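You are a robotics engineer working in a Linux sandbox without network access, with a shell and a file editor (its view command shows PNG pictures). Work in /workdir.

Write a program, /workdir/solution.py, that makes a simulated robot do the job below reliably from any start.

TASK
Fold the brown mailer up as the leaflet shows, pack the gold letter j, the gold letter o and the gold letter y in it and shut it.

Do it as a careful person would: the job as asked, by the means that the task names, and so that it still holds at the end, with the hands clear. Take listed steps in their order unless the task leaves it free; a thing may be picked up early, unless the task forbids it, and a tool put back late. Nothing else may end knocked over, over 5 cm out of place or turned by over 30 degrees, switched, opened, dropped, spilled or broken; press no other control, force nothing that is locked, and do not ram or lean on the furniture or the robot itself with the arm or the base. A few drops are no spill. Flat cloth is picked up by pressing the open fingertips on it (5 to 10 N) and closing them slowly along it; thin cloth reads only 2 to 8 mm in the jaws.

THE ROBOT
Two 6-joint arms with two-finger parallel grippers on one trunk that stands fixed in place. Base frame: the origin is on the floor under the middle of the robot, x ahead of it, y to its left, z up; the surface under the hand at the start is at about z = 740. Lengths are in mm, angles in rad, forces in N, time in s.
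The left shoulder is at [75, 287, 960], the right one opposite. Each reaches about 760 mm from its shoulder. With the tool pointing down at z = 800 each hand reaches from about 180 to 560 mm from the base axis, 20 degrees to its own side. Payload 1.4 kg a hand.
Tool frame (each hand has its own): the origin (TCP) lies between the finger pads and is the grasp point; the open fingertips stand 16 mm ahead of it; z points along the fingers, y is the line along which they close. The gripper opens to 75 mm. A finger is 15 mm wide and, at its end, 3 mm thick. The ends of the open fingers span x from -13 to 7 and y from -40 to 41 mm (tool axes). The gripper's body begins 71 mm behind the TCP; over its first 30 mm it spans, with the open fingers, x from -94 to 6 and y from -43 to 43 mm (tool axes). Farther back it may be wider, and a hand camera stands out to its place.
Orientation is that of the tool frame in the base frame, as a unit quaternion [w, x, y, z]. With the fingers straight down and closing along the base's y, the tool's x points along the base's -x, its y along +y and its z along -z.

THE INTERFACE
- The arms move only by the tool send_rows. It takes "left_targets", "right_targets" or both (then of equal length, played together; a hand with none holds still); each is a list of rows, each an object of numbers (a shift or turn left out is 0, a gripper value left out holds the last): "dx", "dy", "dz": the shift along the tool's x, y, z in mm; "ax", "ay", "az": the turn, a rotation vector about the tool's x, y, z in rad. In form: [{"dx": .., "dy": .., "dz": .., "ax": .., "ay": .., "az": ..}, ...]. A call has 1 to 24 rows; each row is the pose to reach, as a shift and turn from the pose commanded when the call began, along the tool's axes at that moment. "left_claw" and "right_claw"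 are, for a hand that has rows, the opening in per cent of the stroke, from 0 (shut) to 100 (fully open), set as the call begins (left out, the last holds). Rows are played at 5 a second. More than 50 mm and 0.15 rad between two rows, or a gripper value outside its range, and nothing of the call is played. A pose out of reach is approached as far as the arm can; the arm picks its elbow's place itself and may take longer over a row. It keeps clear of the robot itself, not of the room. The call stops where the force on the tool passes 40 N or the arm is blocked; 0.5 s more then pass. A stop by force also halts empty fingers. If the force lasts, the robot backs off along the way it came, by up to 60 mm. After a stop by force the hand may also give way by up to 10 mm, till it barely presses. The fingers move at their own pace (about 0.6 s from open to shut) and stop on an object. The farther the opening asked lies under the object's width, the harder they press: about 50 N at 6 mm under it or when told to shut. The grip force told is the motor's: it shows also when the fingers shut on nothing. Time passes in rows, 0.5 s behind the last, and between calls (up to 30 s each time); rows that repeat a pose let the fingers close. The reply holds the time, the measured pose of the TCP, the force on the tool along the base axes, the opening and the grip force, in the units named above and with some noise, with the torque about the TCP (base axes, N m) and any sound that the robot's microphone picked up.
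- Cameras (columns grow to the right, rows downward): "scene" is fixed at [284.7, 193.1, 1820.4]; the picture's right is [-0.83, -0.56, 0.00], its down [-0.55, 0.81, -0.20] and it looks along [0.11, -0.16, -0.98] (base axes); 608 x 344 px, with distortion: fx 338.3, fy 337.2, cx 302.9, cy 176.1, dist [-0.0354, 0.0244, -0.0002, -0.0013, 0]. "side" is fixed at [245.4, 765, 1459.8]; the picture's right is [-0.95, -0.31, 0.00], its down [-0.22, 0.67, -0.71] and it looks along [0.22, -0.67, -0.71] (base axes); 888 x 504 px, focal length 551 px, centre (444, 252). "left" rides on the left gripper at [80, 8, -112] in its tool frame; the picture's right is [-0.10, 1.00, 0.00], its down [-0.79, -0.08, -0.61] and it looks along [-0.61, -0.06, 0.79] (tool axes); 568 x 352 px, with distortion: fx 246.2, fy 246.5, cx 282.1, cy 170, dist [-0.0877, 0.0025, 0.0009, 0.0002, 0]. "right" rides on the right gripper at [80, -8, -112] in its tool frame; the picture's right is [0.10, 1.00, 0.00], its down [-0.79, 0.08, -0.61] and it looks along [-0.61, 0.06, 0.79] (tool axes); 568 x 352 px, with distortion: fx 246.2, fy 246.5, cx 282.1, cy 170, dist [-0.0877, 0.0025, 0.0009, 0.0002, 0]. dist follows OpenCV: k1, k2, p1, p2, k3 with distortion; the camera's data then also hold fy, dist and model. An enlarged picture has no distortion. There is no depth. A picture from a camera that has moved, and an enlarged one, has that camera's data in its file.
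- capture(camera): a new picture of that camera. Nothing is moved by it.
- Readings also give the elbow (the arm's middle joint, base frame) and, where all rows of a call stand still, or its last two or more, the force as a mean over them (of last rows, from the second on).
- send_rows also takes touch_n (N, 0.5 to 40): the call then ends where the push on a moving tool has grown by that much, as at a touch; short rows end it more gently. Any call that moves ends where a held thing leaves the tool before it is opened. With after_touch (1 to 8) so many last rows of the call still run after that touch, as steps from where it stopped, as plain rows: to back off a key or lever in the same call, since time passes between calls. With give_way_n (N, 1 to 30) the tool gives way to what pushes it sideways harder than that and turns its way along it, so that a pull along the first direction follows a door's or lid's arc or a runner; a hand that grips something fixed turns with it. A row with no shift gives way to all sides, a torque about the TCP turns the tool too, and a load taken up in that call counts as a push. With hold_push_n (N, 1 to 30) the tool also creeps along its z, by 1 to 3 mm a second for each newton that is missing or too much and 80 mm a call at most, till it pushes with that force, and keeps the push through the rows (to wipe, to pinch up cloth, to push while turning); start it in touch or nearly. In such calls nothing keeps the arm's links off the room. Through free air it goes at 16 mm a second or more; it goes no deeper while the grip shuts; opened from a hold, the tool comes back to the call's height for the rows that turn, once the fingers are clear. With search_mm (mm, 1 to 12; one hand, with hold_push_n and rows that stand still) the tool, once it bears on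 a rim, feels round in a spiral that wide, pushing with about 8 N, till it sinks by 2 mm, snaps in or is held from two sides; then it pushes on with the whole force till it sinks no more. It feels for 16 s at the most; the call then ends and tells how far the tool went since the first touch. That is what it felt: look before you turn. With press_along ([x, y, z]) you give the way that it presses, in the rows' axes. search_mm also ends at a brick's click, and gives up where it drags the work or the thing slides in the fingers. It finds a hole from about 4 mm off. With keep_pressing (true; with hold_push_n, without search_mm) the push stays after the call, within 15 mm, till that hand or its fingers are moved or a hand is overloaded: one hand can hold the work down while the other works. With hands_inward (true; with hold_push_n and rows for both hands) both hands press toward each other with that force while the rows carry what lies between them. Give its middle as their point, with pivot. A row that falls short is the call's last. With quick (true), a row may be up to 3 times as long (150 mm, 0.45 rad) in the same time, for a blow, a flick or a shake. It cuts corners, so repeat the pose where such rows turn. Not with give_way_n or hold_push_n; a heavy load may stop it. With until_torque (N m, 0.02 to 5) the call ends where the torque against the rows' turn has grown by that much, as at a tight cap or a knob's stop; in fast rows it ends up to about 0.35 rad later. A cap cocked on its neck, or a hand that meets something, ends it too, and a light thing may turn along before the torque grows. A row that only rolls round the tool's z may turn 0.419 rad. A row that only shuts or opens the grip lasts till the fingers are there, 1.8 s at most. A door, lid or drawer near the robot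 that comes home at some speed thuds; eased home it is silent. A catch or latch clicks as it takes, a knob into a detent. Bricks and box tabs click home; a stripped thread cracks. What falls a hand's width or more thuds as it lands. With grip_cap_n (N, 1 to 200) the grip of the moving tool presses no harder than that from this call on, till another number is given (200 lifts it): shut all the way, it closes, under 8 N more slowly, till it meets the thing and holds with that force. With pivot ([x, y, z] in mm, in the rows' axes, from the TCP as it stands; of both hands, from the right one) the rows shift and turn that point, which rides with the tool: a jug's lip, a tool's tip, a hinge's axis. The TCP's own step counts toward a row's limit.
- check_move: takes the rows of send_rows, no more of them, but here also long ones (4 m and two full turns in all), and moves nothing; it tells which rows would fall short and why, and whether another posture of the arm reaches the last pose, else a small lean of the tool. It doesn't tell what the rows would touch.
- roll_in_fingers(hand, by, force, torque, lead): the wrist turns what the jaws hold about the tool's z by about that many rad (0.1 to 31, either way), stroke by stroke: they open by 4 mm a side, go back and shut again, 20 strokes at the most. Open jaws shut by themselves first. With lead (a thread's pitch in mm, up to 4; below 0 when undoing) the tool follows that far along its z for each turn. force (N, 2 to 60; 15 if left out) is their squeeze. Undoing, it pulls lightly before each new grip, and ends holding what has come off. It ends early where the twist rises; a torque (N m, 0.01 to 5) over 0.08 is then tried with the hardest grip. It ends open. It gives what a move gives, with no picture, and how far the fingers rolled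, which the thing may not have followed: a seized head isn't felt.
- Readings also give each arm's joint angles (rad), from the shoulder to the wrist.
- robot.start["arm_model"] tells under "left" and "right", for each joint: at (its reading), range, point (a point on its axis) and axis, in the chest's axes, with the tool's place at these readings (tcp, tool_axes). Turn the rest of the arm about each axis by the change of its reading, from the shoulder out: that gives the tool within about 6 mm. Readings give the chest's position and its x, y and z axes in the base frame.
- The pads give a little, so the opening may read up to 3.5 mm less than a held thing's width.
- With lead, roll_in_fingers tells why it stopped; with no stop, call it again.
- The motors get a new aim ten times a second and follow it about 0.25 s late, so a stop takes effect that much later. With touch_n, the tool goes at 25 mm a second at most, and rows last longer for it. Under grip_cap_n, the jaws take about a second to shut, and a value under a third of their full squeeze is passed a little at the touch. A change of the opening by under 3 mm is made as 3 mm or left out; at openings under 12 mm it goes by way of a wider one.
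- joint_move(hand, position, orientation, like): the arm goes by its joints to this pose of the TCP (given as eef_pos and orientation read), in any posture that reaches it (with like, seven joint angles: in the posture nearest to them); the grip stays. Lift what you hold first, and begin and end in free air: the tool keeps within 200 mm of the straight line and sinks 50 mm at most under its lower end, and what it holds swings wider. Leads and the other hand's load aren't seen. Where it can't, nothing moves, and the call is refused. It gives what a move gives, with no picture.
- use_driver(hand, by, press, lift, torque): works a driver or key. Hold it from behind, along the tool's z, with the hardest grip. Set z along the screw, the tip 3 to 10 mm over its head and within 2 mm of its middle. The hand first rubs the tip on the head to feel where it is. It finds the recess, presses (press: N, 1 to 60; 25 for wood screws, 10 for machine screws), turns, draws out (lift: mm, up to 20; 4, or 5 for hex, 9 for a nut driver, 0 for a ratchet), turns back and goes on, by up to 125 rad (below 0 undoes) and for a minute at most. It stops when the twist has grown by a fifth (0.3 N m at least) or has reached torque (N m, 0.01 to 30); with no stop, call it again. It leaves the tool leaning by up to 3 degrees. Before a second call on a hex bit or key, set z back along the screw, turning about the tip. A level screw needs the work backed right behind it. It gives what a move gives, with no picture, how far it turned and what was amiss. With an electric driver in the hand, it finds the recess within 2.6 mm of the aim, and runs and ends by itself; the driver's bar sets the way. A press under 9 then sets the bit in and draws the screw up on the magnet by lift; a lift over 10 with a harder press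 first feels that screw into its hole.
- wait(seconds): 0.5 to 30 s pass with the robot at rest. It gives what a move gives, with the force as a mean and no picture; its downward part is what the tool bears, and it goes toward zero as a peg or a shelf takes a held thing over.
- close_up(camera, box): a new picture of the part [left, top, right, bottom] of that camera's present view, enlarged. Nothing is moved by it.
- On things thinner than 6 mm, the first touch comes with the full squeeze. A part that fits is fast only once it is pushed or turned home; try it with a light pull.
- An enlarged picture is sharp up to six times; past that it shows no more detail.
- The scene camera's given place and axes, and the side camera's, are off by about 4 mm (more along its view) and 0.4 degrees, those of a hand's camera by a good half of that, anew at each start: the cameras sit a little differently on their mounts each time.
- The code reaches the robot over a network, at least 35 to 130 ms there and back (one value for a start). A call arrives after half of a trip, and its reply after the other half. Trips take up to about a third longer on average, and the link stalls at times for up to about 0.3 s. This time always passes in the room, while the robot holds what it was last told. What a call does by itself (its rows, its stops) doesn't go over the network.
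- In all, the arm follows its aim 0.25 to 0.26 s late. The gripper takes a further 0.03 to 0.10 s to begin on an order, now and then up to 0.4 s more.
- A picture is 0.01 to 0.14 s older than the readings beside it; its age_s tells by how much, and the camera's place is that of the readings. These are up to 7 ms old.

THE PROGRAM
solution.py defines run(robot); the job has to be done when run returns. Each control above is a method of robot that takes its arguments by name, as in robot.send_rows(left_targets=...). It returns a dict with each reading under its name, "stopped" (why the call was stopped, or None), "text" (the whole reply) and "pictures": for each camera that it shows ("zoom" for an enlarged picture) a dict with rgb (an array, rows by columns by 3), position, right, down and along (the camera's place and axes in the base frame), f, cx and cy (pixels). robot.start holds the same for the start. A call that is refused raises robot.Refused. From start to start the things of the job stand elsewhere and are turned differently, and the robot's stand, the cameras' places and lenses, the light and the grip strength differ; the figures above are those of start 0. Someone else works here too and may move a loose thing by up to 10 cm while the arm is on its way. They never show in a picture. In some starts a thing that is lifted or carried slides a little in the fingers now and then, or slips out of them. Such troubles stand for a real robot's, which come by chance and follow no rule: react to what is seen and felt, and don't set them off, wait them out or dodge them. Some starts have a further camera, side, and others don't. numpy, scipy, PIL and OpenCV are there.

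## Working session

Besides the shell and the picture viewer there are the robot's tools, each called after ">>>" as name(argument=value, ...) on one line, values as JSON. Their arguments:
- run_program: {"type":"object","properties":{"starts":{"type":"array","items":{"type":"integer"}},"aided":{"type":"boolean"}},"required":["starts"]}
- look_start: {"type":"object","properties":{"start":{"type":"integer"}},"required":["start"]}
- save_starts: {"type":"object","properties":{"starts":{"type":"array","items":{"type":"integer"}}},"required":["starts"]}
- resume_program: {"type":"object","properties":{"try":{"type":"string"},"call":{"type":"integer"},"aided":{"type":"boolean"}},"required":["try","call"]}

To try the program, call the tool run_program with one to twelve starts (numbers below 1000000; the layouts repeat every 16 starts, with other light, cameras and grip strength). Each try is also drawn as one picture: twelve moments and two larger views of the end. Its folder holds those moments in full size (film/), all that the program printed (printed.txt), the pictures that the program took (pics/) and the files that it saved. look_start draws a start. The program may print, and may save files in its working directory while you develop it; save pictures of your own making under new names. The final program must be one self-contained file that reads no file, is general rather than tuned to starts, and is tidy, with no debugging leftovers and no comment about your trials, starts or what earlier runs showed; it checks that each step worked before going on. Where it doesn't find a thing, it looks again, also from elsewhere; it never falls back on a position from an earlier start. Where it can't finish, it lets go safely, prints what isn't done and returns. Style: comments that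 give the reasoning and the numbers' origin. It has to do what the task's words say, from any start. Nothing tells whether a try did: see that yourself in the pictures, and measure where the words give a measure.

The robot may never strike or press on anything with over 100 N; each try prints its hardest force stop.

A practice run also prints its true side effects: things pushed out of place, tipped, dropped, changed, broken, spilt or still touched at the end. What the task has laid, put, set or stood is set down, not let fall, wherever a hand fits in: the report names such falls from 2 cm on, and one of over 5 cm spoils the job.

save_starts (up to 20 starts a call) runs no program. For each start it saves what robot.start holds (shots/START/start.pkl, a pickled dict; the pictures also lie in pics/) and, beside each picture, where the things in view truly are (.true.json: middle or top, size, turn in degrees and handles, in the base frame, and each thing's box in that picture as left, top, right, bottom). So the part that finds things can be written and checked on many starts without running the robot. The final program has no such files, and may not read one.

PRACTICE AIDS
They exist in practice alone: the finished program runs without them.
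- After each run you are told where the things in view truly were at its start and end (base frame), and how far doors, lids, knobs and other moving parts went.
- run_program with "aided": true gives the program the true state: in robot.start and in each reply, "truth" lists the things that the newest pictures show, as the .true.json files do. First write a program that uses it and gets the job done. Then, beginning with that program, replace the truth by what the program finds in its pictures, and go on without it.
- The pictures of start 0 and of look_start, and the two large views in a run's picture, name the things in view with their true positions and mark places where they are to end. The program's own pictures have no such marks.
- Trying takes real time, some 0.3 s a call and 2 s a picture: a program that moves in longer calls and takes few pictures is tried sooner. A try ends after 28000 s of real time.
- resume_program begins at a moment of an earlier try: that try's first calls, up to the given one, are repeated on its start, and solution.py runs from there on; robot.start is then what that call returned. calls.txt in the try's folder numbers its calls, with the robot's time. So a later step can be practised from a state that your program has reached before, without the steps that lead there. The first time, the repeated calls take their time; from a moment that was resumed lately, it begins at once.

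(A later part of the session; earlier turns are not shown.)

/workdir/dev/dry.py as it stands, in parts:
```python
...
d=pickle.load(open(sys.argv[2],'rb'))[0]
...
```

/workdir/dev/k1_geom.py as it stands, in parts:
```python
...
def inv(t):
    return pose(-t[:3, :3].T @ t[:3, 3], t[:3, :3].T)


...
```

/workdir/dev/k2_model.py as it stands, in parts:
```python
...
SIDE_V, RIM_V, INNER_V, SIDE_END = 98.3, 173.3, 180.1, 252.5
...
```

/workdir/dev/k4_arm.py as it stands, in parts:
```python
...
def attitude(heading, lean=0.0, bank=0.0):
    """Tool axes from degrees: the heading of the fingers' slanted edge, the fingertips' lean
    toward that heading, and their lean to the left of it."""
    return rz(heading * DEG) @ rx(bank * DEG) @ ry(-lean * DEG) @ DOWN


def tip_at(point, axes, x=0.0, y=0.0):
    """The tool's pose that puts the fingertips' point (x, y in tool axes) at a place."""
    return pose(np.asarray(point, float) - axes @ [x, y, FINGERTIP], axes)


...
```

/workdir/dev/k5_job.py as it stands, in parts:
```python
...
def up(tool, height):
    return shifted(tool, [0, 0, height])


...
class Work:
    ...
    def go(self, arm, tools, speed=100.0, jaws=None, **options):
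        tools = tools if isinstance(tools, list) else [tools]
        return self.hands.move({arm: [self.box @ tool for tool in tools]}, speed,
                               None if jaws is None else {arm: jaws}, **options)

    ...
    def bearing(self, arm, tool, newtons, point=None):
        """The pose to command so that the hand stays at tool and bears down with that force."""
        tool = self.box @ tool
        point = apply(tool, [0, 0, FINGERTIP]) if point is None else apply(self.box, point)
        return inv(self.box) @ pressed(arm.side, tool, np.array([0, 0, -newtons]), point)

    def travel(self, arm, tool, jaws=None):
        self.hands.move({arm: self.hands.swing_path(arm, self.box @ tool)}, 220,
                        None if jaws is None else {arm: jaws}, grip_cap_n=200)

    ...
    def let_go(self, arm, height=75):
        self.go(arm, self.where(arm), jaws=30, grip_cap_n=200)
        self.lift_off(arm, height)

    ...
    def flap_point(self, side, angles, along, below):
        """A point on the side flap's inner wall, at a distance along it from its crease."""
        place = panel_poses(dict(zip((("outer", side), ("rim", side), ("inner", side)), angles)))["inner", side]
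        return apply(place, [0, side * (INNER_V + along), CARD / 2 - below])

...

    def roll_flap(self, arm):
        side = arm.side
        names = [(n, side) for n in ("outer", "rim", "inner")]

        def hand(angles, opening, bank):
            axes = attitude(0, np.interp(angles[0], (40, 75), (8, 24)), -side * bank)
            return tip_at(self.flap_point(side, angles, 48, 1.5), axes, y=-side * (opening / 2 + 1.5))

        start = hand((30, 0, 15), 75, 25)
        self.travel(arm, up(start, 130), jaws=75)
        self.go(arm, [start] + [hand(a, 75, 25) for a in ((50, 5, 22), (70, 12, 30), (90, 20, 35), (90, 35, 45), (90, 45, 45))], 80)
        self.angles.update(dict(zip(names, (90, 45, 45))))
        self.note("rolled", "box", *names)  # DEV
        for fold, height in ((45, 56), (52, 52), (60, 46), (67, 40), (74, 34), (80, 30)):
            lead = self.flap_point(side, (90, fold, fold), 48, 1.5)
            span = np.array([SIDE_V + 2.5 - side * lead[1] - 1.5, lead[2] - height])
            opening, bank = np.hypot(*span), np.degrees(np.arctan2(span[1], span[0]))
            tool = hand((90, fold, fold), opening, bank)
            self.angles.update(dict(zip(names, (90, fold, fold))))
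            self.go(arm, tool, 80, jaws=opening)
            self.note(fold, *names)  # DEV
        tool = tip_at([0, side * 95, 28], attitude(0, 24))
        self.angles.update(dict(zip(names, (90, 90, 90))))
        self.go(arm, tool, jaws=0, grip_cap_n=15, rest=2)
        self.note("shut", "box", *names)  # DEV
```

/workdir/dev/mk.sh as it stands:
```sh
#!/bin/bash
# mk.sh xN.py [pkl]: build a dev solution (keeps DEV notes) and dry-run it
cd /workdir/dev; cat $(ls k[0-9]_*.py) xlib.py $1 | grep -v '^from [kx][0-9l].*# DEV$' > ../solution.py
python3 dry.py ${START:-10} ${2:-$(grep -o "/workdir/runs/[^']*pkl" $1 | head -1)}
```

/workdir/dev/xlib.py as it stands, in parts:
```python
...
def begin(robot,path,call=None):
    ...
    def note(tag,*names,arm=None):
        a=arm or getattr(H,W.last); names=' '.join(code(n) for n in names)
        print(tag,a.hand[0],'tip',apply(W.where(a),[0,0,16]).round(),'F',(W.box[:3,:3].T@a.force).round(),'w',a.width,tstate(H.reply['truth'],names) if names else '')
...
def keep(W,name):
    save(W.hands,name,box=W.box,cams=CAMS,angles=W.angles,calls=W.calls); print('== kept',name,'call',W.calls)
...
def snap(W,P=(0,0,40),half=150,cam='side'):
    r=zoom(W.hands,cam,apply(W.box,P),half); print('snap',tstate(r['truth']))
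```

>>> resume_program(try="runs/024_start10", call=156, aided=true)

```text
start 10: the program ran to its end; ended at 470 s after 78 calls; force stops 0; side effects: joy box left inner is still touched; joy box right front ear is still touched; joy box right back ear is still touched; joy box does not stay where it was left; picture: runs/026_start10/film.png
truly, at the start (base frame, mm): brown mailer middle [358.0, 60.0, 741.0], turned -82.0 degrees; gold letter j middle [638.0, -323.0, 757.0], turned -109.0 degrees; brown mailer inside top [362.0, 60.0, 743.0], turned -82.0 degrees; gold letter o middle [554.0, -295.0, 757.0], turned -109.0 degrees; gold letter y middle [471.0, -267.0, 757.0], turned -109.0 degrees; brown mailer front wall middle [260.0, 46.0, 741.0], turned to 0.0 degrees (shut 90.0, open 0.0); brown mailer right front ear middle [278.0, -75.0, 741.0], turned to 0.0 degrees (shut 90.0, open 0.0); brown mailer right outer wall middle [376.0, -75.0, 741.0], turned to 0.0 degrees (shut 90.0, open 0.0); brown mailer left front ear middle [245.0, 168.0, 741.0], turned to -0.0 degrees (shut 90.0, open 0.0); brown mailer right wall top middle [382.0, -116.0, 741.0], turned to 0.0 degrees (shut 90.0, open 0.0); brown mailer left outer wall middle [340.0, 194.0, 741.0], turned to 0.0 degrees (shut 90.0, open 0.0); brown mailer back wall middle [456.0, 73.0, 741.0], turned to -0.0 degrees (shut 90.0, open 0.0); brown mailer right back ear middle [471.0, -49.0, 741.0], turned to 0.0 degrees (shut 90.0, open 0.0); brown mailer right inner wall middle [387.0, -156.0, 741.0], turned to 0.0 degrees (shut 90.0, open 0.0); brown mailer left wall top middle [335.0, 235.0, 741.0], turned to 0.0 degrees (shut 90.0, open 0.0); brown mailer left back ear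 middle [439.0, 194.0, 741.0], turned to 0.0 degrees (shut 90.0, open 0.0)
truly, at the end (base frame, mm): brown mailer middle [376.0, 183.0, 748.0], turned -66.0 degrees; gold letter j middle [638.0, -323.0, 757.0], turned -109.0 degrees; brown mailer inside top [380.0, 185.0, 750.0], turned -66.0 degrees; gold letter o middle [554.0, -295.0, 757.0], turned -109.0 degrees; gold letter y middle [471.0, -267.0, 757.0], turned -109.0 degrees; brown mailer left inner wall middle [340.0, 263.0, 841.0], turned to 78.6 degrees (shut 90.0, open 0.0); brown mailer left wall top middle [326.0, 296.0, 830.0], turned to 18.0 degrees (shut 90.0, open 0.0); brown mailer right back ear middle [444.0, 111.0, 777.0], turned to 96.8 degrees (shut 90.0, open 0.0); brown mailer right front ear middle [383.0, 85.0, 778.0], turned to 98.4 degrees (shut 90.0, open 0.0); brown mailer left front ear middle [308.0, 254.0, 791.0], turned to 89.5 degrees (shut 90.0, open 0.0); brown mailer left outer wall middle [331.0, 285.0, 791.0], turned to 66.2 degrees (shut 90.0, open 0.0); brown mailer left lid wing middle [388.0, 304.0, 891.0], turned to -1.5 degrees (shut 90.0, open 0.0); brown mailer left back ear middle [368.0, 281.0, 791.0], turned to 89.4 degrees (shut 90.0, open 0.0); brown mailer right lid wing middle [482.0, 94.0, 875.0], turned to -1.3 degrees (shut 90.0, open 0.0); brown mailer right outer wall middle [431.0, 60.0, 749.0], turned to 15.7 degrees (shut 90.0, open 0.0); brown mailer back wall middle [432.0, 206.0, 786.0], turned to 91.3 degrees (shut 90.0, open 0.0)
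truly, parts that move: brown mailer front wall turns from 90 (shut) to 0 (open) degrees: 0 at the start, -0.1 to 92.2 on the way, 90 at the end; brown mailer right front ear turns from 90 (shut) to 0 (open) degrees: 0 at the start, 0 to 172 on the way, 98.4 at the end; brown mailer right outer wall turns from 90 (shut) to 0 (open) degrees: 0 at the start, 0 to 46.9 on the way, 15.7 at the end; brown mailer left front ear turns from 90 (shut) to 0 (open) degrees: -0 at the start, -0 to 90.2 on the way, 89.5 at the end; brown mailer right wall top turns from 90 (shut) to 0 (open) degrees: 0 at the start, -0.6 to 11 on the way, 0.8 at the end; brown mailer left outer wall turns from 90 (shut) to 0 (open) degrees: 0 at the start, -0.1 to 101.1 on the way, 66.2 at the end; brown mailer back wall turns from 90 (shut) to 0 (open) degrees: -0 at the start, -0.3 to 91.6 on the way, 91.3 at the end; brown mailer right back ear turns from 90 (shut) to 0 (open) degrees: 0 at the start, 0 to 96.8 on the way, 96.8 at the end
w 0.0 box[381, 194, 741] y0 t0 Li=27 Lo=101 Lt=6
flap up r tip [  -1. -152.  113.] F [-1. -2. -0.] w 0.0 box[381, 194, 741] y0 t0 Ri=37 Ro=47 Rt=11
box off [-1.  0.  0.] box[380, 194, 742] y0 t0 B=0 F=0 Lbe=89 Lfe=89 Li=19 Lo=46 Lt=1 Rfe=90 Ri=19 Ro=18 Rt=1
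box off [-0.8 -7.2 -1. ] box[382, 183, 742] y21 t0 B=-0 Lbe=88 Li=19 Lid=0 Lo=44 Lt=1 Lw=1 Rfe=90 Ri=18 Ro=16 Rt=1
== kept c call 179
wall 0+51 lean 7 l tip [-84.  94.  58.] F [-1.  1.  3.] w 2.2 box[384, 183, 741] y21 t0 F=49 Lfe=90
wall 21+50 lean 16 l tip [-58.  93.  57.] F [-0. -0.  3.] w 2.2 box[384, 182, 741] y21 t0 F=70 Lfe=90
wall 34+46 lean 16 l tip [-48.  94.  51.] F [-0. -0.  2.] w 2.2 box[384, 182, 742] y21 t0 F=79 Lfe=90
front held r tip [-17. -67.  82.] F [ 1. -1.  6.] w 65.9 box[384, 182, 741] y21 t0 F=79 Rfe=92
front up r tip [ -7. -65.  79.] F [-1. -1.  8.] w 65.9 box[384, 182, 741] y21 t0 F=87 Rfe=96
wall 0+72 lean -19 l tip [57. 98. 52.] F [ 0. -0.  1.] w 2.2 box[379, 183, 744] y23 t3 B=69 Lbe=88
wall 27+65 lean -9 l tip [36. 96. 45.] F [1. 0. 1.] w 2.2 box[377, 182, 742] y23 t0 B=92 Lbe=88
both held r tip [ -3. -66.  70.] F [-3. -2. 14.] w 65.9 box[377, 182, 741] y24 t0 B=92 Rbe=90 Rfe=92
both held r tip [ -3. -66.  70.] F [ 2. -1. 15.] w 65.9 box[377, 182, 741] y24 t0 B=92 Rbe=90 Rfe=92
helper off l tip [ 27. 210. 157.] F [ 1. -1.  1.] w 30.3 box[377, 182, 741] y24 t0 B=92 F=90 Lid=-2
box off [-5.   0.9  3. ] box[377, 182, 741] y24 t0 B=92 F=90 Li=19 Lid=-2 Lt=1 Lw=1 Rbe=90 Rfe=92 Ro=16 Rt=1 Rw=-1
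== kept d call 220
rolled l tip [ 1. 81. 70.] F [0. 1. 3.] w 74.7 box[377, 182, 741] y24 t0 Li=69 Lo=90 Lt=22
45 l tip [ 0. 74. 73.] F [1. 2. 2.] w 59.9 Lt=19 Li=72 Lo=90
52 l tip [ 1. 74. 65.] F [-2.  0.  2.] w 57.0 Lt=20 Li=84 Lo=90
60 l tip [ 2. 77. 56.] F [0. 1. 2.] w 48.1 Li=102 Lo=90 Lt=19
67 l tip [ 1. 79. 48.] F [0. 1. 1.] w 43.3 Li=116 Lo=90 Lt=17
74 l tip [ 2. 83. 40.] F [0. 1. 2.] w 33.7 Li=131 Lo=90 Lt=17
80 l tip [ 2. 87. 38.] F [-1.  1.  5.] w 24.1 Li=136 Lo=90 Lt=22
shut l tip [ 3. 90. 36.] F [-1.  1.  6.] w 18.9 box[377, 182, 741] y24 t0 Li=131 Lo=90 Lt=34
== kept e call 229
snap box[377, 182, 741] y24 t0 B=91 F=90 Lbe=90 Lfe=90 Li=131 Lo=90 Lt=34 Rbe=90 Rfe=92 Ro=16 Rw=-1
down l tip [ 3. 91. 35.] F [-1.  2.  4.] w 15.9 box[377, 182, 741] y24 t0 Li=128 Lo=90 Lt=41
off l tip [ -5.  91. 108.] F [-0.  1. -1.] w 30.0 box[376, 183, 749] y24 t4 Li=79 Lo=66 Lt=18
snap box[376, 183, 748] y24 t4 B=91 Lbe=89 Lfe=90 Li=79 Lo=66 Lt=18 Lw=-2 Rbe=97 Rfe=98 Ro=16 Rw=-1
== kept f call 234
```

```bash
cd /workdir/dev
python3 - <<'E'
s=open('k5_job.py').read()
a=s.index("    def roll_flap(")
s=s[:a]+'''    def roll_flap(self, arm):
        side = arm.side
        names = [(n, side) for n in ("outer", "rim", "inner")]

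        def hand(angles, opening, bank):
            share = np.interp(angles[0], (40, 85), (0, 1))
            axes = attitude(0, 8 + 27 * share, -side * bank)
            return tip_at(self.flap_point(side, angles, 48, 1.5) + 22 * share * U, axes, y=-side * (opening / 2 + 1.5))

        start = hand((30, 0, 15), 75, 25)
        self.travel(arm, up(start, 130), jaws=75)
        self.go(arm, [start] + [hand(a, 75, 25) for a in ((50, 5, 22), (70, 12, 30), (90, 15, 40), (90, 20, 55), (90, 22, 68))], 80)
        self.angles.update(dict(zip(names, (90, 22, 68))))
        self.note("rolled", "box", *names)  # DEV
        for inner, height in ((68, 58), (85, 54), (100, 48), (115, 43), (128, 38)):
            lead = self.flap_point(side, (90, 22, inner), 48, 1.5)
            span = np.array([SIDE_V + 2.5 - side * lead[1] - 1.5, lead[2] - height])
            opening, bank = np.hypot(*span), np.degrees(np.arctan2(span[1], span[0]))
            self.angles["inner", side] = inner
            self.go(arm, hand((90, 22, inner), opening, bank), 80, jaws=opening)
        self.note("folded", *names)  # DEV
        axes = attitude(0, 35)
        self.go(arm, tip_at([26, side * 90, 32], axes), jaws=0, grip_cap_n=8, rest=3)
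        self.note("shut", "box", *names)  # DEV
        for z, newtons in ((20, 8), (15, 12), (14, 18), (12, 24), (10, 30)):
            self.go(arm, self.bearing(arm, tip_at([26, side * 93, z], axes), newtons, [-15, side * 95, 80]), 30, rest=2)
            self.note(newtons, "box", *names)  # DEV
'''
open('k5_job.py','w').write(s)
E
cat > x11.py <<'E'
from xlib import *  # DEV
def run(robot):
    W=begin(robot,'/workdir/runs/026_start10/d.pkl'); L,R=W.left,W.right
    N=[(n,1) for n in('outer','rim','inner')]
    W.stage='roll'; W.roll_flap(L); keep(W,'e'); snap(W,(0,95,50),half=80)
    W.go(L,inv(W.box)@L.aim,jaws=0,grip_cap_n=40,rest=5); W.note('hard',"box",*N)
    W.let_go(L); W.note('off',"box",*N); snap(W,half=130); keep(W,'f')
E
CARD=1 ./mk.sh x11.py 2>&1 | grep -v ' -[12] call' | grep -v " r card"; echo; ./mk.sh x11.py
```

```text
!! roll roll_flap 739 l card ('inner', 1) -8 call 1 
!! roll roll_flap 750 l card ('back ear', 1) -5 call 7 
!! roll roll_flap 750 l card ('wing', 1) -0 call 7 
!! roll roll_flap 750 l card ('outer', 1) -8 call 7 
!! roll roll_flap 750 l card ('rim', 1) -8 call 7 
!! roll roll_flap 750 l card ('inner', 1) -6 call 7 
!! roll roll_flap 753 l card ('front ear', 1) -3 call 8 
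!! roll roll_flap 753 l card ('back ear', 1) -5 call 8 
!! roll roll_flap 753 l card ('outer', 1) -7 call 8 
!! roll roll_flap 753 l card ('rim', 1) -7 call 8 
!! roll roll_flap 753 l card ('inner', 1) -9 call 12 
!! roll run l card lid -0 call 14 
!! roll run l card ('front ear', 1) -3 call 14 
!! roll run l card ('back ear', 1) -3 call 14 
!! roll run l card ('wing', 1) -0 call 14 
!! roll run l card ('outer', 1) -5 call 14 
!! roll run l card ('rim', 1) -5 call 14 
!! roll run l card ('inner', 1) -9 call 14 
!! roll let_go 632 l card lid -0 call 15 
!! roll let_go 632 l card ('wing', 1) -0 call 15 
!! roll let_go 632 l card ('rim', 1) -5 call 15 
!! roll let_go 632 l card ('inner', 1) -6 call 15 
!! roll lift_off 555 l card lid -0 call 16 
!! roll lift_off 555 l card ('inner', 1) -5 call 16 
!! roll lift_off 555 l card tuck -0 call 16 
dry ok, calls 18
!! roll roll_flap 753 l beam -36 call 12 
!! roll run l beam -36 call 14 
!! roll let_go 632 l beam -36 call 15 
!! roll lift_off 555 l beam -35 call 16 
dry ok, calls 18
```

```bash
cd /workdir; ls dev; wc -l dev/*.py
```

```text
004_start15.pkl
004_start6.pkl
base.py
build.py
cal1.py
cal2.py
cal3.py
clear.pkl
clr.py
dry.py
fitclear.py
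fitclear2.py
fitclear3.py
fitk.py
k1_geom.py
k2_model.py
k3_vision.py
k4_arm.py
k5_job.py
mk.sh
t1.py
t2.py
t3.py
t4.py
t5.py
t6.py
x1.py
x10.py
x11.py
x2.py
x3.py
x4.py
x5.py
x6.py
x7.py
x8.py
x9.py
xlib.py
   81 dev/base.py
    5 dev/build.py
   21 dev/cal1.py
   50 dev/cal2.py
   56 dev/cal3.py
   34 dev/clr.py
   84 dev/dry.py
   14 dev/fitclear.py
   35 dev/fitclear2.py
   25 dev/fitclear3.py
   18 dev/fitk.py
  144 dev/k1_geom.py
   83 dev/k2_model.py
   68 dev/k3_vision.py
  195 dev/k4_arm.py
  268 dev/k5_job.py
   13 dev/t1.py
   12 dev/t2.py
   10 dev/t3.py
   18 dev/t4.py
   14 dev/t5.py
    9 dev/t6.py
   19 dev/x1.py
   13 dev/x10.py
    7 dev/x11.py
   38 dev/x2.py
   43 dev/x3.py
   31 dev/x4.py
   28 dev/x5.py
   23 dev/x6.py
   26 dev/x7.py
   25 dev/x8.py
   12 dev/x9.py
  104 dev/xlib.py
 1626 total
```

```bash
cd /workdir/dev; cat k1_geom.py k2_model.py
```

```text
import numpy as np
import cv2
from scipy.ndimage import map_coordinates
from scipy.optimize import least_squares
from scipy.spatial.transform import Rotation

TABLE = 740.0          # height of the table top
DEG = np.pi / 180


# --------------------------------------------------------------------------
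# Poses are 4 x 4 matrices, in mm.
# --------------------------------------------------------------------------

def rot(vector):
    angle = float(np.linalg.norm(vector))
    if angle < 1e-12:
        return np.eye(3)
    x, y, z = np.asarray(vector, float) / angle
    k = np.array([[0, -z, y], [z, 0, -x], [-y, x, 0]])
    return np.eye(3) + np.sin(angle) * k + (1 - np.cos(angle)) * k @ k


def rx(a):
    return np.array([[1, 0, 0], [0, np.cos(a), -np.sin(a)], [0, np.sin(a), np.cos(a)]])


def ry(a):
    return np.array([[np.cos(a), 0, np.sin(a)], [0, 1, 0], [-np.sin(a), 0, np.cos(a)]])


def rz(a):
    return np.array([[np.cos(a), -np.sin(a), 0], [np.sin(a), np.cos(a), 0], [0, 0, 1]])


def rotvec(matrix):
    return Rotation.from_matrix(matrix).as_rotvec()


def unit(vector):
    vector = np.asarray(vector, float)
    return vector / np.linalg.norm(vector)


def pose(position=(0, 0, 0), matrix=None):
    result = np.eye(4)
    result[:3, 3] = position
    if matrix is not None:
        result[:3, :3] = matrix
    return result


def inv(t):
    return pose(-t[:3, :3].T @ t[:3, 3], t[:3, :3].T)


def apply(t, points):
    return np.asarray(points, float) @ t[:3, :3].T + t[:3, 3]


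def twist(x):
    return pose(x[:3], rot(x[3:]))


def untwist(t):
    return np.r_[t[:3, 3], rotvec(t[:3, :3])]


def shifted(t, offset):
    return pose(offset) @ t


def between(a, b, share):
    turn = rotvec(a[:3, :3].T @ b[:3, :3])
    return pose(a[:3, 3] + share * (b[:3, 3] - a[:3, 3]), a[:3, :3] @ rot(share * turn))


def hinge(point, axis, angle):
    matrix = rot(np.asarray(axis, float) * angle)
    return pose(np.asarray(point, float) - matrix @ point, matrix)


def from_quaternion(q):
    return Rotation.from_quat([q[1], q[2], q[3], q[0]]).as_matrix()


def to_quaternion(matrix):
    x, y, z, w = Rotation.from_matrix(matrix).as_quat()
    return [float(w), float(x), float(y), float(z)]


# --------------------------------------------------------------------------
# The arm.  Lengths and ranges are those of robot.start["arm_model"].
# Joints: swing, shoulder, elbow, wrist pitch, wrist yaw, roll, with the signs
# made alike for both arms.  side is +1 for the left and -1 for the right.
# --------------------------------------------------------------------------

UPPER_ARM, FOREARM, FOREARM_KINK, WRIST_LINK = 264.0, 252.2, 0.2402, 74.0
WRIST_TO_TCP = np.array([44.0, 0.0, 166.4])
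JOINT_LOW = np.array([-2.5, -1.53, 0.24, -1.535, -1.535, -2.059])
JOINT_HIGH = np.array([2.5, 2.05, 3.05, 1.535, 1.535, 2.059])


def arm_root(side):
    return np.array([60.0, 300.0 * side, 960.0])


def arm_points(side, q):
    """Shoulder, elbow, wrist pitch joint, wrist centre, and the tool's pose."""
    swing = rz(q[0])
    angles = (q[1], q[1] + q[2] - FOREARM_KINK, q[1] + q[2] + q[3])
    points = [arm_root(side) + 20 * swing[:, 0]]
    for length, angle in zip((UPPER_ARM, FOREARM, WRIST_LINK), angles):
        points.append(points[-1] + length * (swing @ [np.sin(angle), 0, np.cos(angle)]))
    matrix = swing @ ry(angles[2]) @ rx(q[4]) @ rz(q[5])
    return points, pose(points[-1] + matrix @ WRIST_TO_TCP, matrix)


def forward(side, q):
    return arm_points(side, q)[1]


def inverse(side, tool):
    """Joint angles for a tool pose, and how far (rad) they are inside their ranges."""
    wrist = tool[:3, 3] - tool[:3, :3] @ WRIST_TO_TCP - arm_root(side)
    swing = np.arctan2(wrist[1], wrist[0])
    local = rz(-swing) @ tool[:3, :3]
    pitch = np.arctan2(local[0, 2], local[2, 2]) % (2 * np.pi)
    yaw = -np.arcsin(np.clip(local[1, 2], -1, 1))
    roll = np.arctan2(local[1, 0], local[1, 1])
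    out = np.hypot(wrist[0], wrist[1]) - 20 - WRIST_LINK * np.sin(pitch)
    up = wrist[2] - WRIST_LINK * np.cos(pitch)
    span = np.hypot(out, up)
    bend = np.arccos(np.clip((span ** 2 - UPPER_ARM ** 2 - FOREARM ** 2) / (2 * UPPER_ARM * FOREARM), -1, 1))
    shoulder = np.arctan2(out, up) - np.arctan2(FOREARM * np.sin(bend), UPPER_ARM + FOREARM * np.cos(bend))
    elbow = bend + FOREARM_KINK
    q = np.array([swing, shoulder, elbow, pitch - shoulder - elbow, yaw, roll])
    stretch = (UPPER_ARM + FOREARM - span) / 150
    return q, min((q - JOINT_LOW).min(), (JOINT_HIGH - q).min(), stretch)


def read_joints(reply, hand, side):
    q = reply[hand + "_joint angles"]
    return np.array([-side * q[0], q[1], q[3], q[4], -side * (q[5] - np.pi / 2), -side * q[6]])
from k1_geom import *  # DEV

# --------------------------------------------------------------------------
# The mailer.  Its frame has the origin on the table under the middle of the
# floor, u toward the lid, v to the left.  The figures were measured on
# enlarged pictures of the flat blank; the creases lie in the card's mid-plane.
# --------------------------------------------------------------------------

CARD = 3.0
WALL_U, WALL_HEIGHT = 61.5, 74.5          # creases of the front and back wall
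EAR_V, EAR_END = 95.0, 152.3
SIDE_V, RIM_V, INNER_V, SIDE_END = 98.3, 173.3, 180.1, 252.5
LID_U, TUCK_U, TUCK_END = 136.0, 256.0, 324.7
WING_V, WING_END = 86.0, 152.0


def mirrored(half):
    return half + [(u, -v) for u, v in reversed(half)]


def make_panels():
    """name: (parent, a point of the crease, its axis, corners when flat)."""
    panels = {
        "floor": (None, None, None, mirrored([(-WALL_U, SIDE_V), (WALL_U, SIDE_V)])),
        "front": ("floor", (-WALL_U, 0), (0, 1),
                  mirrored([(-127.3, 5), (-131, 8.7), (-LID_U, 10), (-LID_U, EAR_V), (-WALL_U, EAR_V)])),
        "back": ("floor", (WALL_U, 0), (0, -1), mirrored([(WALL_U, EAR_V), (LID_U, EAR_V)])),
        "lid": ("back", (LID_U, 0), (0, -1), mirrored([(LID_U, WING_V), (TUCK_U, WING_V)])),
        "tuck": ("lid", (TUCK_U, 0), (0, -1),
                 mirrored([(TUCK_U, 82), (304.7, 82), (312.4, 80.5), (318.8, 76.1), (323.2, 69.7), (TUCK_END, 62)])),
    }
    ear = [(134, EAR_V), (132, 127.7), (118, EAR_END), (68.3, EAR_END), (64.3, 148.3), (64.3, EAR_V)]
    wing = [(139, WING_V), (142, 103), (150, 118), (160, 129.5), (170, 139), (189, WING_END), (225.7, WING_END),
            (249.4, WING_V)]
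    for s in (1, -1):
        for name, parent, crease, corners in (
                ("front ear", "front", EAR_V, [(-u, v) for u, v in ear]),
                ("back ear", "back", EAR_V, ear),
                ("wing", "lid", WING_V, wing),
                ("outer", "floor", SIDE_V, [(-62.5, SIDE_V), (-62.5, RIM_V), (62.5, RIM_V), (62.5, SIDE_V)]),
                ("rim", ("outer", s), RIM_V, [(-58.5, RIM_V), (-58.3, INNER_V), (58.3, INNER_V), (58.5, RIM_V)]),
                ("inner", ("rim", s), INNER_V,
                 [(-58.3, INNER_V), (-55.7, SIDE_END), (55.7, SIDE_END), (58.3, INNER_V)])):
            panels[name, s] = (parent, (0, s * crease), (s, 0), [(u, s * v) for u, v in corners])
    return panels


PANELS = make_panels()


def panel_poses(angles):
    """Where each panel has gone from its flat place, for crease angles in degrees."""
    poses = {"floor": np.eye(4)}
    for name, (parent, point, axis, _) in PANELS.items():
        if parent is not None:
            poses[name] = poses[parent] @ hinge(np.array([*point, CARD / 2]), (*axis, 0), angles.get(name, 0) * DEG)
    return poses


def flat_outline():
    half = [(-127.3, 5), (-131, 8.7), (-LID_U, 10), (-LID_U, EAR_V), (-134, EAR_V), (-132, 127.7), (-118, EAR_END),
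            (-68.3, EAR_END), (-62.5, 148.3), (-62.5, 174.5), (-58.5, 174.5), (-55.7, SIDE_END), (-44, SIDE_END),
            (-42.5, 255.7), (-22, 255.7), (-20.5, SIDE_END), (20.5, SIDE_END), (22, 255.7), (42.5, 255.7),
            (44, SIDE_END), (55.7, SIDE_END), (58.5, 174.5), (62.5, 174.5), (62.5, 148.3), (68.3, EAR_END),
            (118, EAR_END), (132, 127.7), (134, EAR_V), (LID_U, 88), (139, 88)]
    half += PANELS["wing", 1][3][1:-1] + [(248.7, 88), (TUCK_U, 87.5)] + PANELS["tuck"][3][:6]
    return np.array(mirrored(half), float)


OUTLINE = flat_outline()


def outline_samples(step=6.0):
    """Points along the longer edges of the flat blank's top face, with outward normals."""
    points, normals = [], []
    for a, b in zip(OUTLINE, np.roll(OUTLINE, -1, 0)):
        length = np.linalg.norm(b - a)
        if length >= 14:
            along = (b - a) / length
            for s in np.linspace(4, length - 4, max(int((length - 8) / step) + 1, 2)):
                points.append([*(a + along * s), CARD])
                normals.append([-along[1], along[0], 0])
    return np.array(points), np.array(normals)
```

```bash
cd /workdir/dev; cat k4_arm.py
```

```text
from k3_vision import *  # DEV

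# --------------------------------------------------------------------------
# Where a hand truly is.  The motors' readings are off by an offset in each
# joint, a shift and tilt of the arm's root and some sag under the hand's
# weight; the camera also sits a little off on its mount.
# --------------------------------------------------------------------------

#                      joint offsets (rad)                    root (mm, rad)       sag (rad / N m)
ERROR_MEAN = np.r_[0, 0, 0, 0, 0, 0, 0, 0, 0, 0, -0.015, 0.006, 0.011, 0.010, np.zeros(6)]
ERROR_SPREAD = np.r_[0.012, 0.012, 0.03, 0.06, 0.03, 0.04, 15, 5, 4, 0.008, 0.008, 0.005, 0.005, 0.005,
                     2.5, 2.5, 2.5, 0.004, 0.004, 0.004]


def sag_torques(side, q):
    """Gravity's torque (N m) on elbow, wrist pitch and wrist yaw, from rough link masses."""
    points, tool = arm_points(side, q)
    pitch_axis = rz(q[0])[:, 1]
    yaw_axis = rz(q[0]) @ ry(q[1] + q[2] + q[3])[:, 0]
    masses = [((points[1] + points[2]) / 2, 0.85), ((points[2] + points[3]) / 2, 0.46),
              (apply(tool, [-44, 0, -131]), 0.35), (apply(tool, [-40, 0, -95]), 0.55)]
    return np.array([sum(-9.81e-3 * kg * (axis[0] * (at - joint)[1] - axis[1] * (at - joint)[0])
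                         for at, kg in masses[k:])
                     for k, (axis, joint) in enumerate(zip((pitch_axis, pitch_axis, yaw_axis), points[1:]))])


def true_tool(side, errors, read):
    q = inverse(side, read)[0]
    bent = q + errors[:6]
    bent[2:5] += errors[11:14] * sag_torques(side, q)
    root = pose(arm_root(side))
    return root @ twist(np.r_[errors[6:11], 0]) @ inv(root) @ forward(side, bent) @ inv(forward(side, q)) @ read


STIFFNESS = np.array([85.0, 85.0, 80.0, 12.0, 12.0, 11.0])      # N m / rad, from give against felt force


def pressed(side, tool, force, point):
    """The pose to command so that the soft arm, held at tool, pushes with force (N) at point."""
    q = inverse(side, tool)[0]
    here = forward(side, q)
    local = apply(inv(here), point)
    torques = np.array([(apply(forward(side, q + 1e-5 * step), local) - point) @ force / 1e-2 for step in np.eye(6)])
    return forward(side, q + torques / STIFFNESS) @ inv(here) @ tool


class Arm:
    def __init__(self, hand, start):
        self.hand, self.side = hand, 1 if hand == "left" else -1
        self.errors = ERROR_MEAN.copy()
        self.sightings = []
        self.take(start)
        self.command = self.read.copy()
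        self.mount = inv(self.read) @ camera_pose(start["pictures"][hand])

    def take(self, reply):
        self.read = pose(reply[self.hand + "_eef_pos"], from_quaternion(reply[self.hand + "_orientation"]))
        self.force = np.array(reply[self.hand + "_wrist_force"], float)
        self.width = reply[self.hand + "_width"]

    @property
    def tool(self):
        return true_tool(self.side, self.errors, self.read)

    @property
    def aim(self):
        return true_tool(self.side, self.errors, self.command)

    def reading_for(self, tool):
        read = tool
        for _ in range(4):
            read = twist(untwist(tool @ inv(true_tool(self.side, self.errors, read)) @ read))
        return read

    def margin(self, tool):
        """Room to the nearest limit: of a joint in rad, or of the beam in units of 150 mm."""
        read = self.reading_for(tool)
        return min(inverse(self.side, read)[1], beam_clearance(self.side, read) / 150)

    def camera(self, picture, errors=None):
        """True pose of the hand's camera when it took the picture."""
        errors = self.errors if errors is None else errors
        return true_tool(self.side, errors, camera_pose(picture) @ inv(self.mount)) @ self.mount @ twist(errors[14:])

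    def add_sighting(self, picture, box, view, information):
        """Refit the errors to all views of the mailer so far."""
        scatter = np.diag([0.4, 0.4, 0.4, 0.0015, 0.0015, 0.0015]) ** 2      # play in the joints
        weight = np.linalg.cholesky(np.linalg.inv(np.linalg.inv(information) + scatter)).T
        self.sightings.append(({k: picture[k] for k in ("position", "right", "down", "along")}, box, view, weight))

        def misfit(x):
            errors = ERROR_MEAN + x * ERROR_SPREAD
            return np.concatenate([x] + [w @ untwist(inv(self.camera(p, errors)) @ b @ inv(v))
                                         for p, b, v, w in self.sightings])

        fit = least_squares(misfit, (self.errors - ERROR_MEAN) / ERROR_SPREAD, loss="soft_l1", f_scale=2.5,
                            max_nfev=6)
        self.errors = ERROR_MEAN + fit.x * ERROR_SPREAD


FINGERTIP = 16.0                       # ahead of the TCP
DOWN = np.diag([-1.0, 1.0, -1.0])      # fingers down, closing along y, camera toward the robot


def attitude(heading, lean=0.0, bank=0.0):
    """Tool axes from degrees: the heading of the fingers' slanted edge, the fingertips' lean
    toward that heading, and their lean to the left of it."""
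    return rz(heading * DEG) @ rx(bank * DEG) @ ry(-lean * DEG) @ DOWN


def tip_at(point, axes, x=0.0, y=0.0):
    """The tool's pose that puts the fingertips' point (x, y in tool axes) at a place."""
    return pose(np.asarray(point, float) - axes @ [x, y, FINGERTIP], axes)


def beam_clearance(side, tool):
    """Distance that the robot's own check leaves between the hand and the beam that carries the arms."""
    balls = np.array([[85, 18 * side, -150, 53], [-6, -45, -49, 57], [-6, 45, -49, 57], [-55, 13 * side, -59, 113]])
    at = apply(tool, balls[:, :3])
    return (np.hypot(np.maximum(at[:, 0] - 130, 0), np.maximum(np.abs(at[:, 2] - 825) - 25, 0)) - balls[:, 3]).min()


def wrist_clearance(one, other):
    """Distance to spare before the robot's own check stops the two wrists, 135 mm apart."""
    axis = [[-46, 0, z] for z in (-160, -178, -195)]
    return np.linalg.norm(apply(one, axis)[:, None] - apply(other, axis), axis=2).min() - 135


class Unfinished(Exception):
    """A step did not work and cannot be made good."""


class Hands:
    """Moves both arms through true poses; keeps the commanded poses that rows count from."""

    def __init__(self, robot):
        self.robot = robot
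        self.left, self.right = Arm("left", robot.start), Arm("right", robot.start)
        self.stopped = None

    def take(self, reply):
        self.left.take(reply)
        self.right.take(reply)
        self.reply = reply
        return reply

    def picture(self, camera):
        return self.robot.capture(camera=camera)["pictures"][camera]

    def jump(self, arm, tool):
        read = arm.reading_for(tool)
        self.take(self.robot.joint_move(hand=arm.hand, position=read[:3, 3].tolist(),
                                        orientation=to_quaternion(read[:3, :3])))
        arm.command = read

    def swing_path(self, arm, tool):
        """Poses from where the hand is to tool, evenly spaced in the joints, so that none is out of range."""
        start, end = (inverse(arm.side, read)[0] for read in (arm.command, arm.reading_for(tool)))
        shares = np.linspace(0, 1, int(np.abs(end - start).max() / 0.25) + 2)[1:-1]
        return [true_tool(arm.side, arm.errors, forward(arm.side, start + k * (end - start))) for k in shares] + [tool]

    def move(self, paths, speed=150.0, claws=None, rest=0, **options):
        """paths: {arm: [true tool poses]}, all of one length; speed in mm/s."""
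        arms = list(paths)
        rows = {arm: [] for arm in arms}
        last = {arm: arm.aim for arm in arms}
        for goals in zip(*paths.values()):
            count = 1
            for arm, goal in zip(arms, goals):
                step = untwist(inv(last[arm]) @ goal)
                count = max(count, np.linalg.norm(step[:3]) / min(speed / 5, 45),
                            np.linalg.norm(step[3:]) / min(speed / 800, 0.135))
            count = int(np.ceil(count))
            for arm, goal in zip(arms, goals):
                rows[arm] += [arm.reading_for(between(last[arm], goal, (k + 1) / count)) for k in range(count)]
                last[arm] = goal
        for arm in arms:
            rows[arm] += rows[arm][-1:] * rest
        for first in range(0, len(rows[arms[0]]), 24):
            call = dict(options)
            for arm in arms:
                steps = [untwist(inv(arm.command) @ row) for row in rows[arm][first:first + 24]]
                call[arm.hand + "_targets"] = [dict(zip(("dx", "dy", "dz", "ax", "ay", "az"), s.tolist()))
                                               for s in steps]
                if claws and arm in claws and first == 0:
                    call[arm.hand + "_claw"] = float(np.clip(claws[arm] / 0.75, 0, 100))
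            reply = self.take(self.robot.send_rows(**call))
            self.stopped = reply["stopped"] or next((f"{key}: {reply[key]}" for key in reply if "out of reach" in key), None)
            if self.stopped:
                for arm in (self.left, self.right) if reply["stopped"] else arms:
                    arm.command = arm.read.copy()
                return False
            for arm in arms:
                arm.command = rows[arm][first:first + 24][-1]
        return True
```

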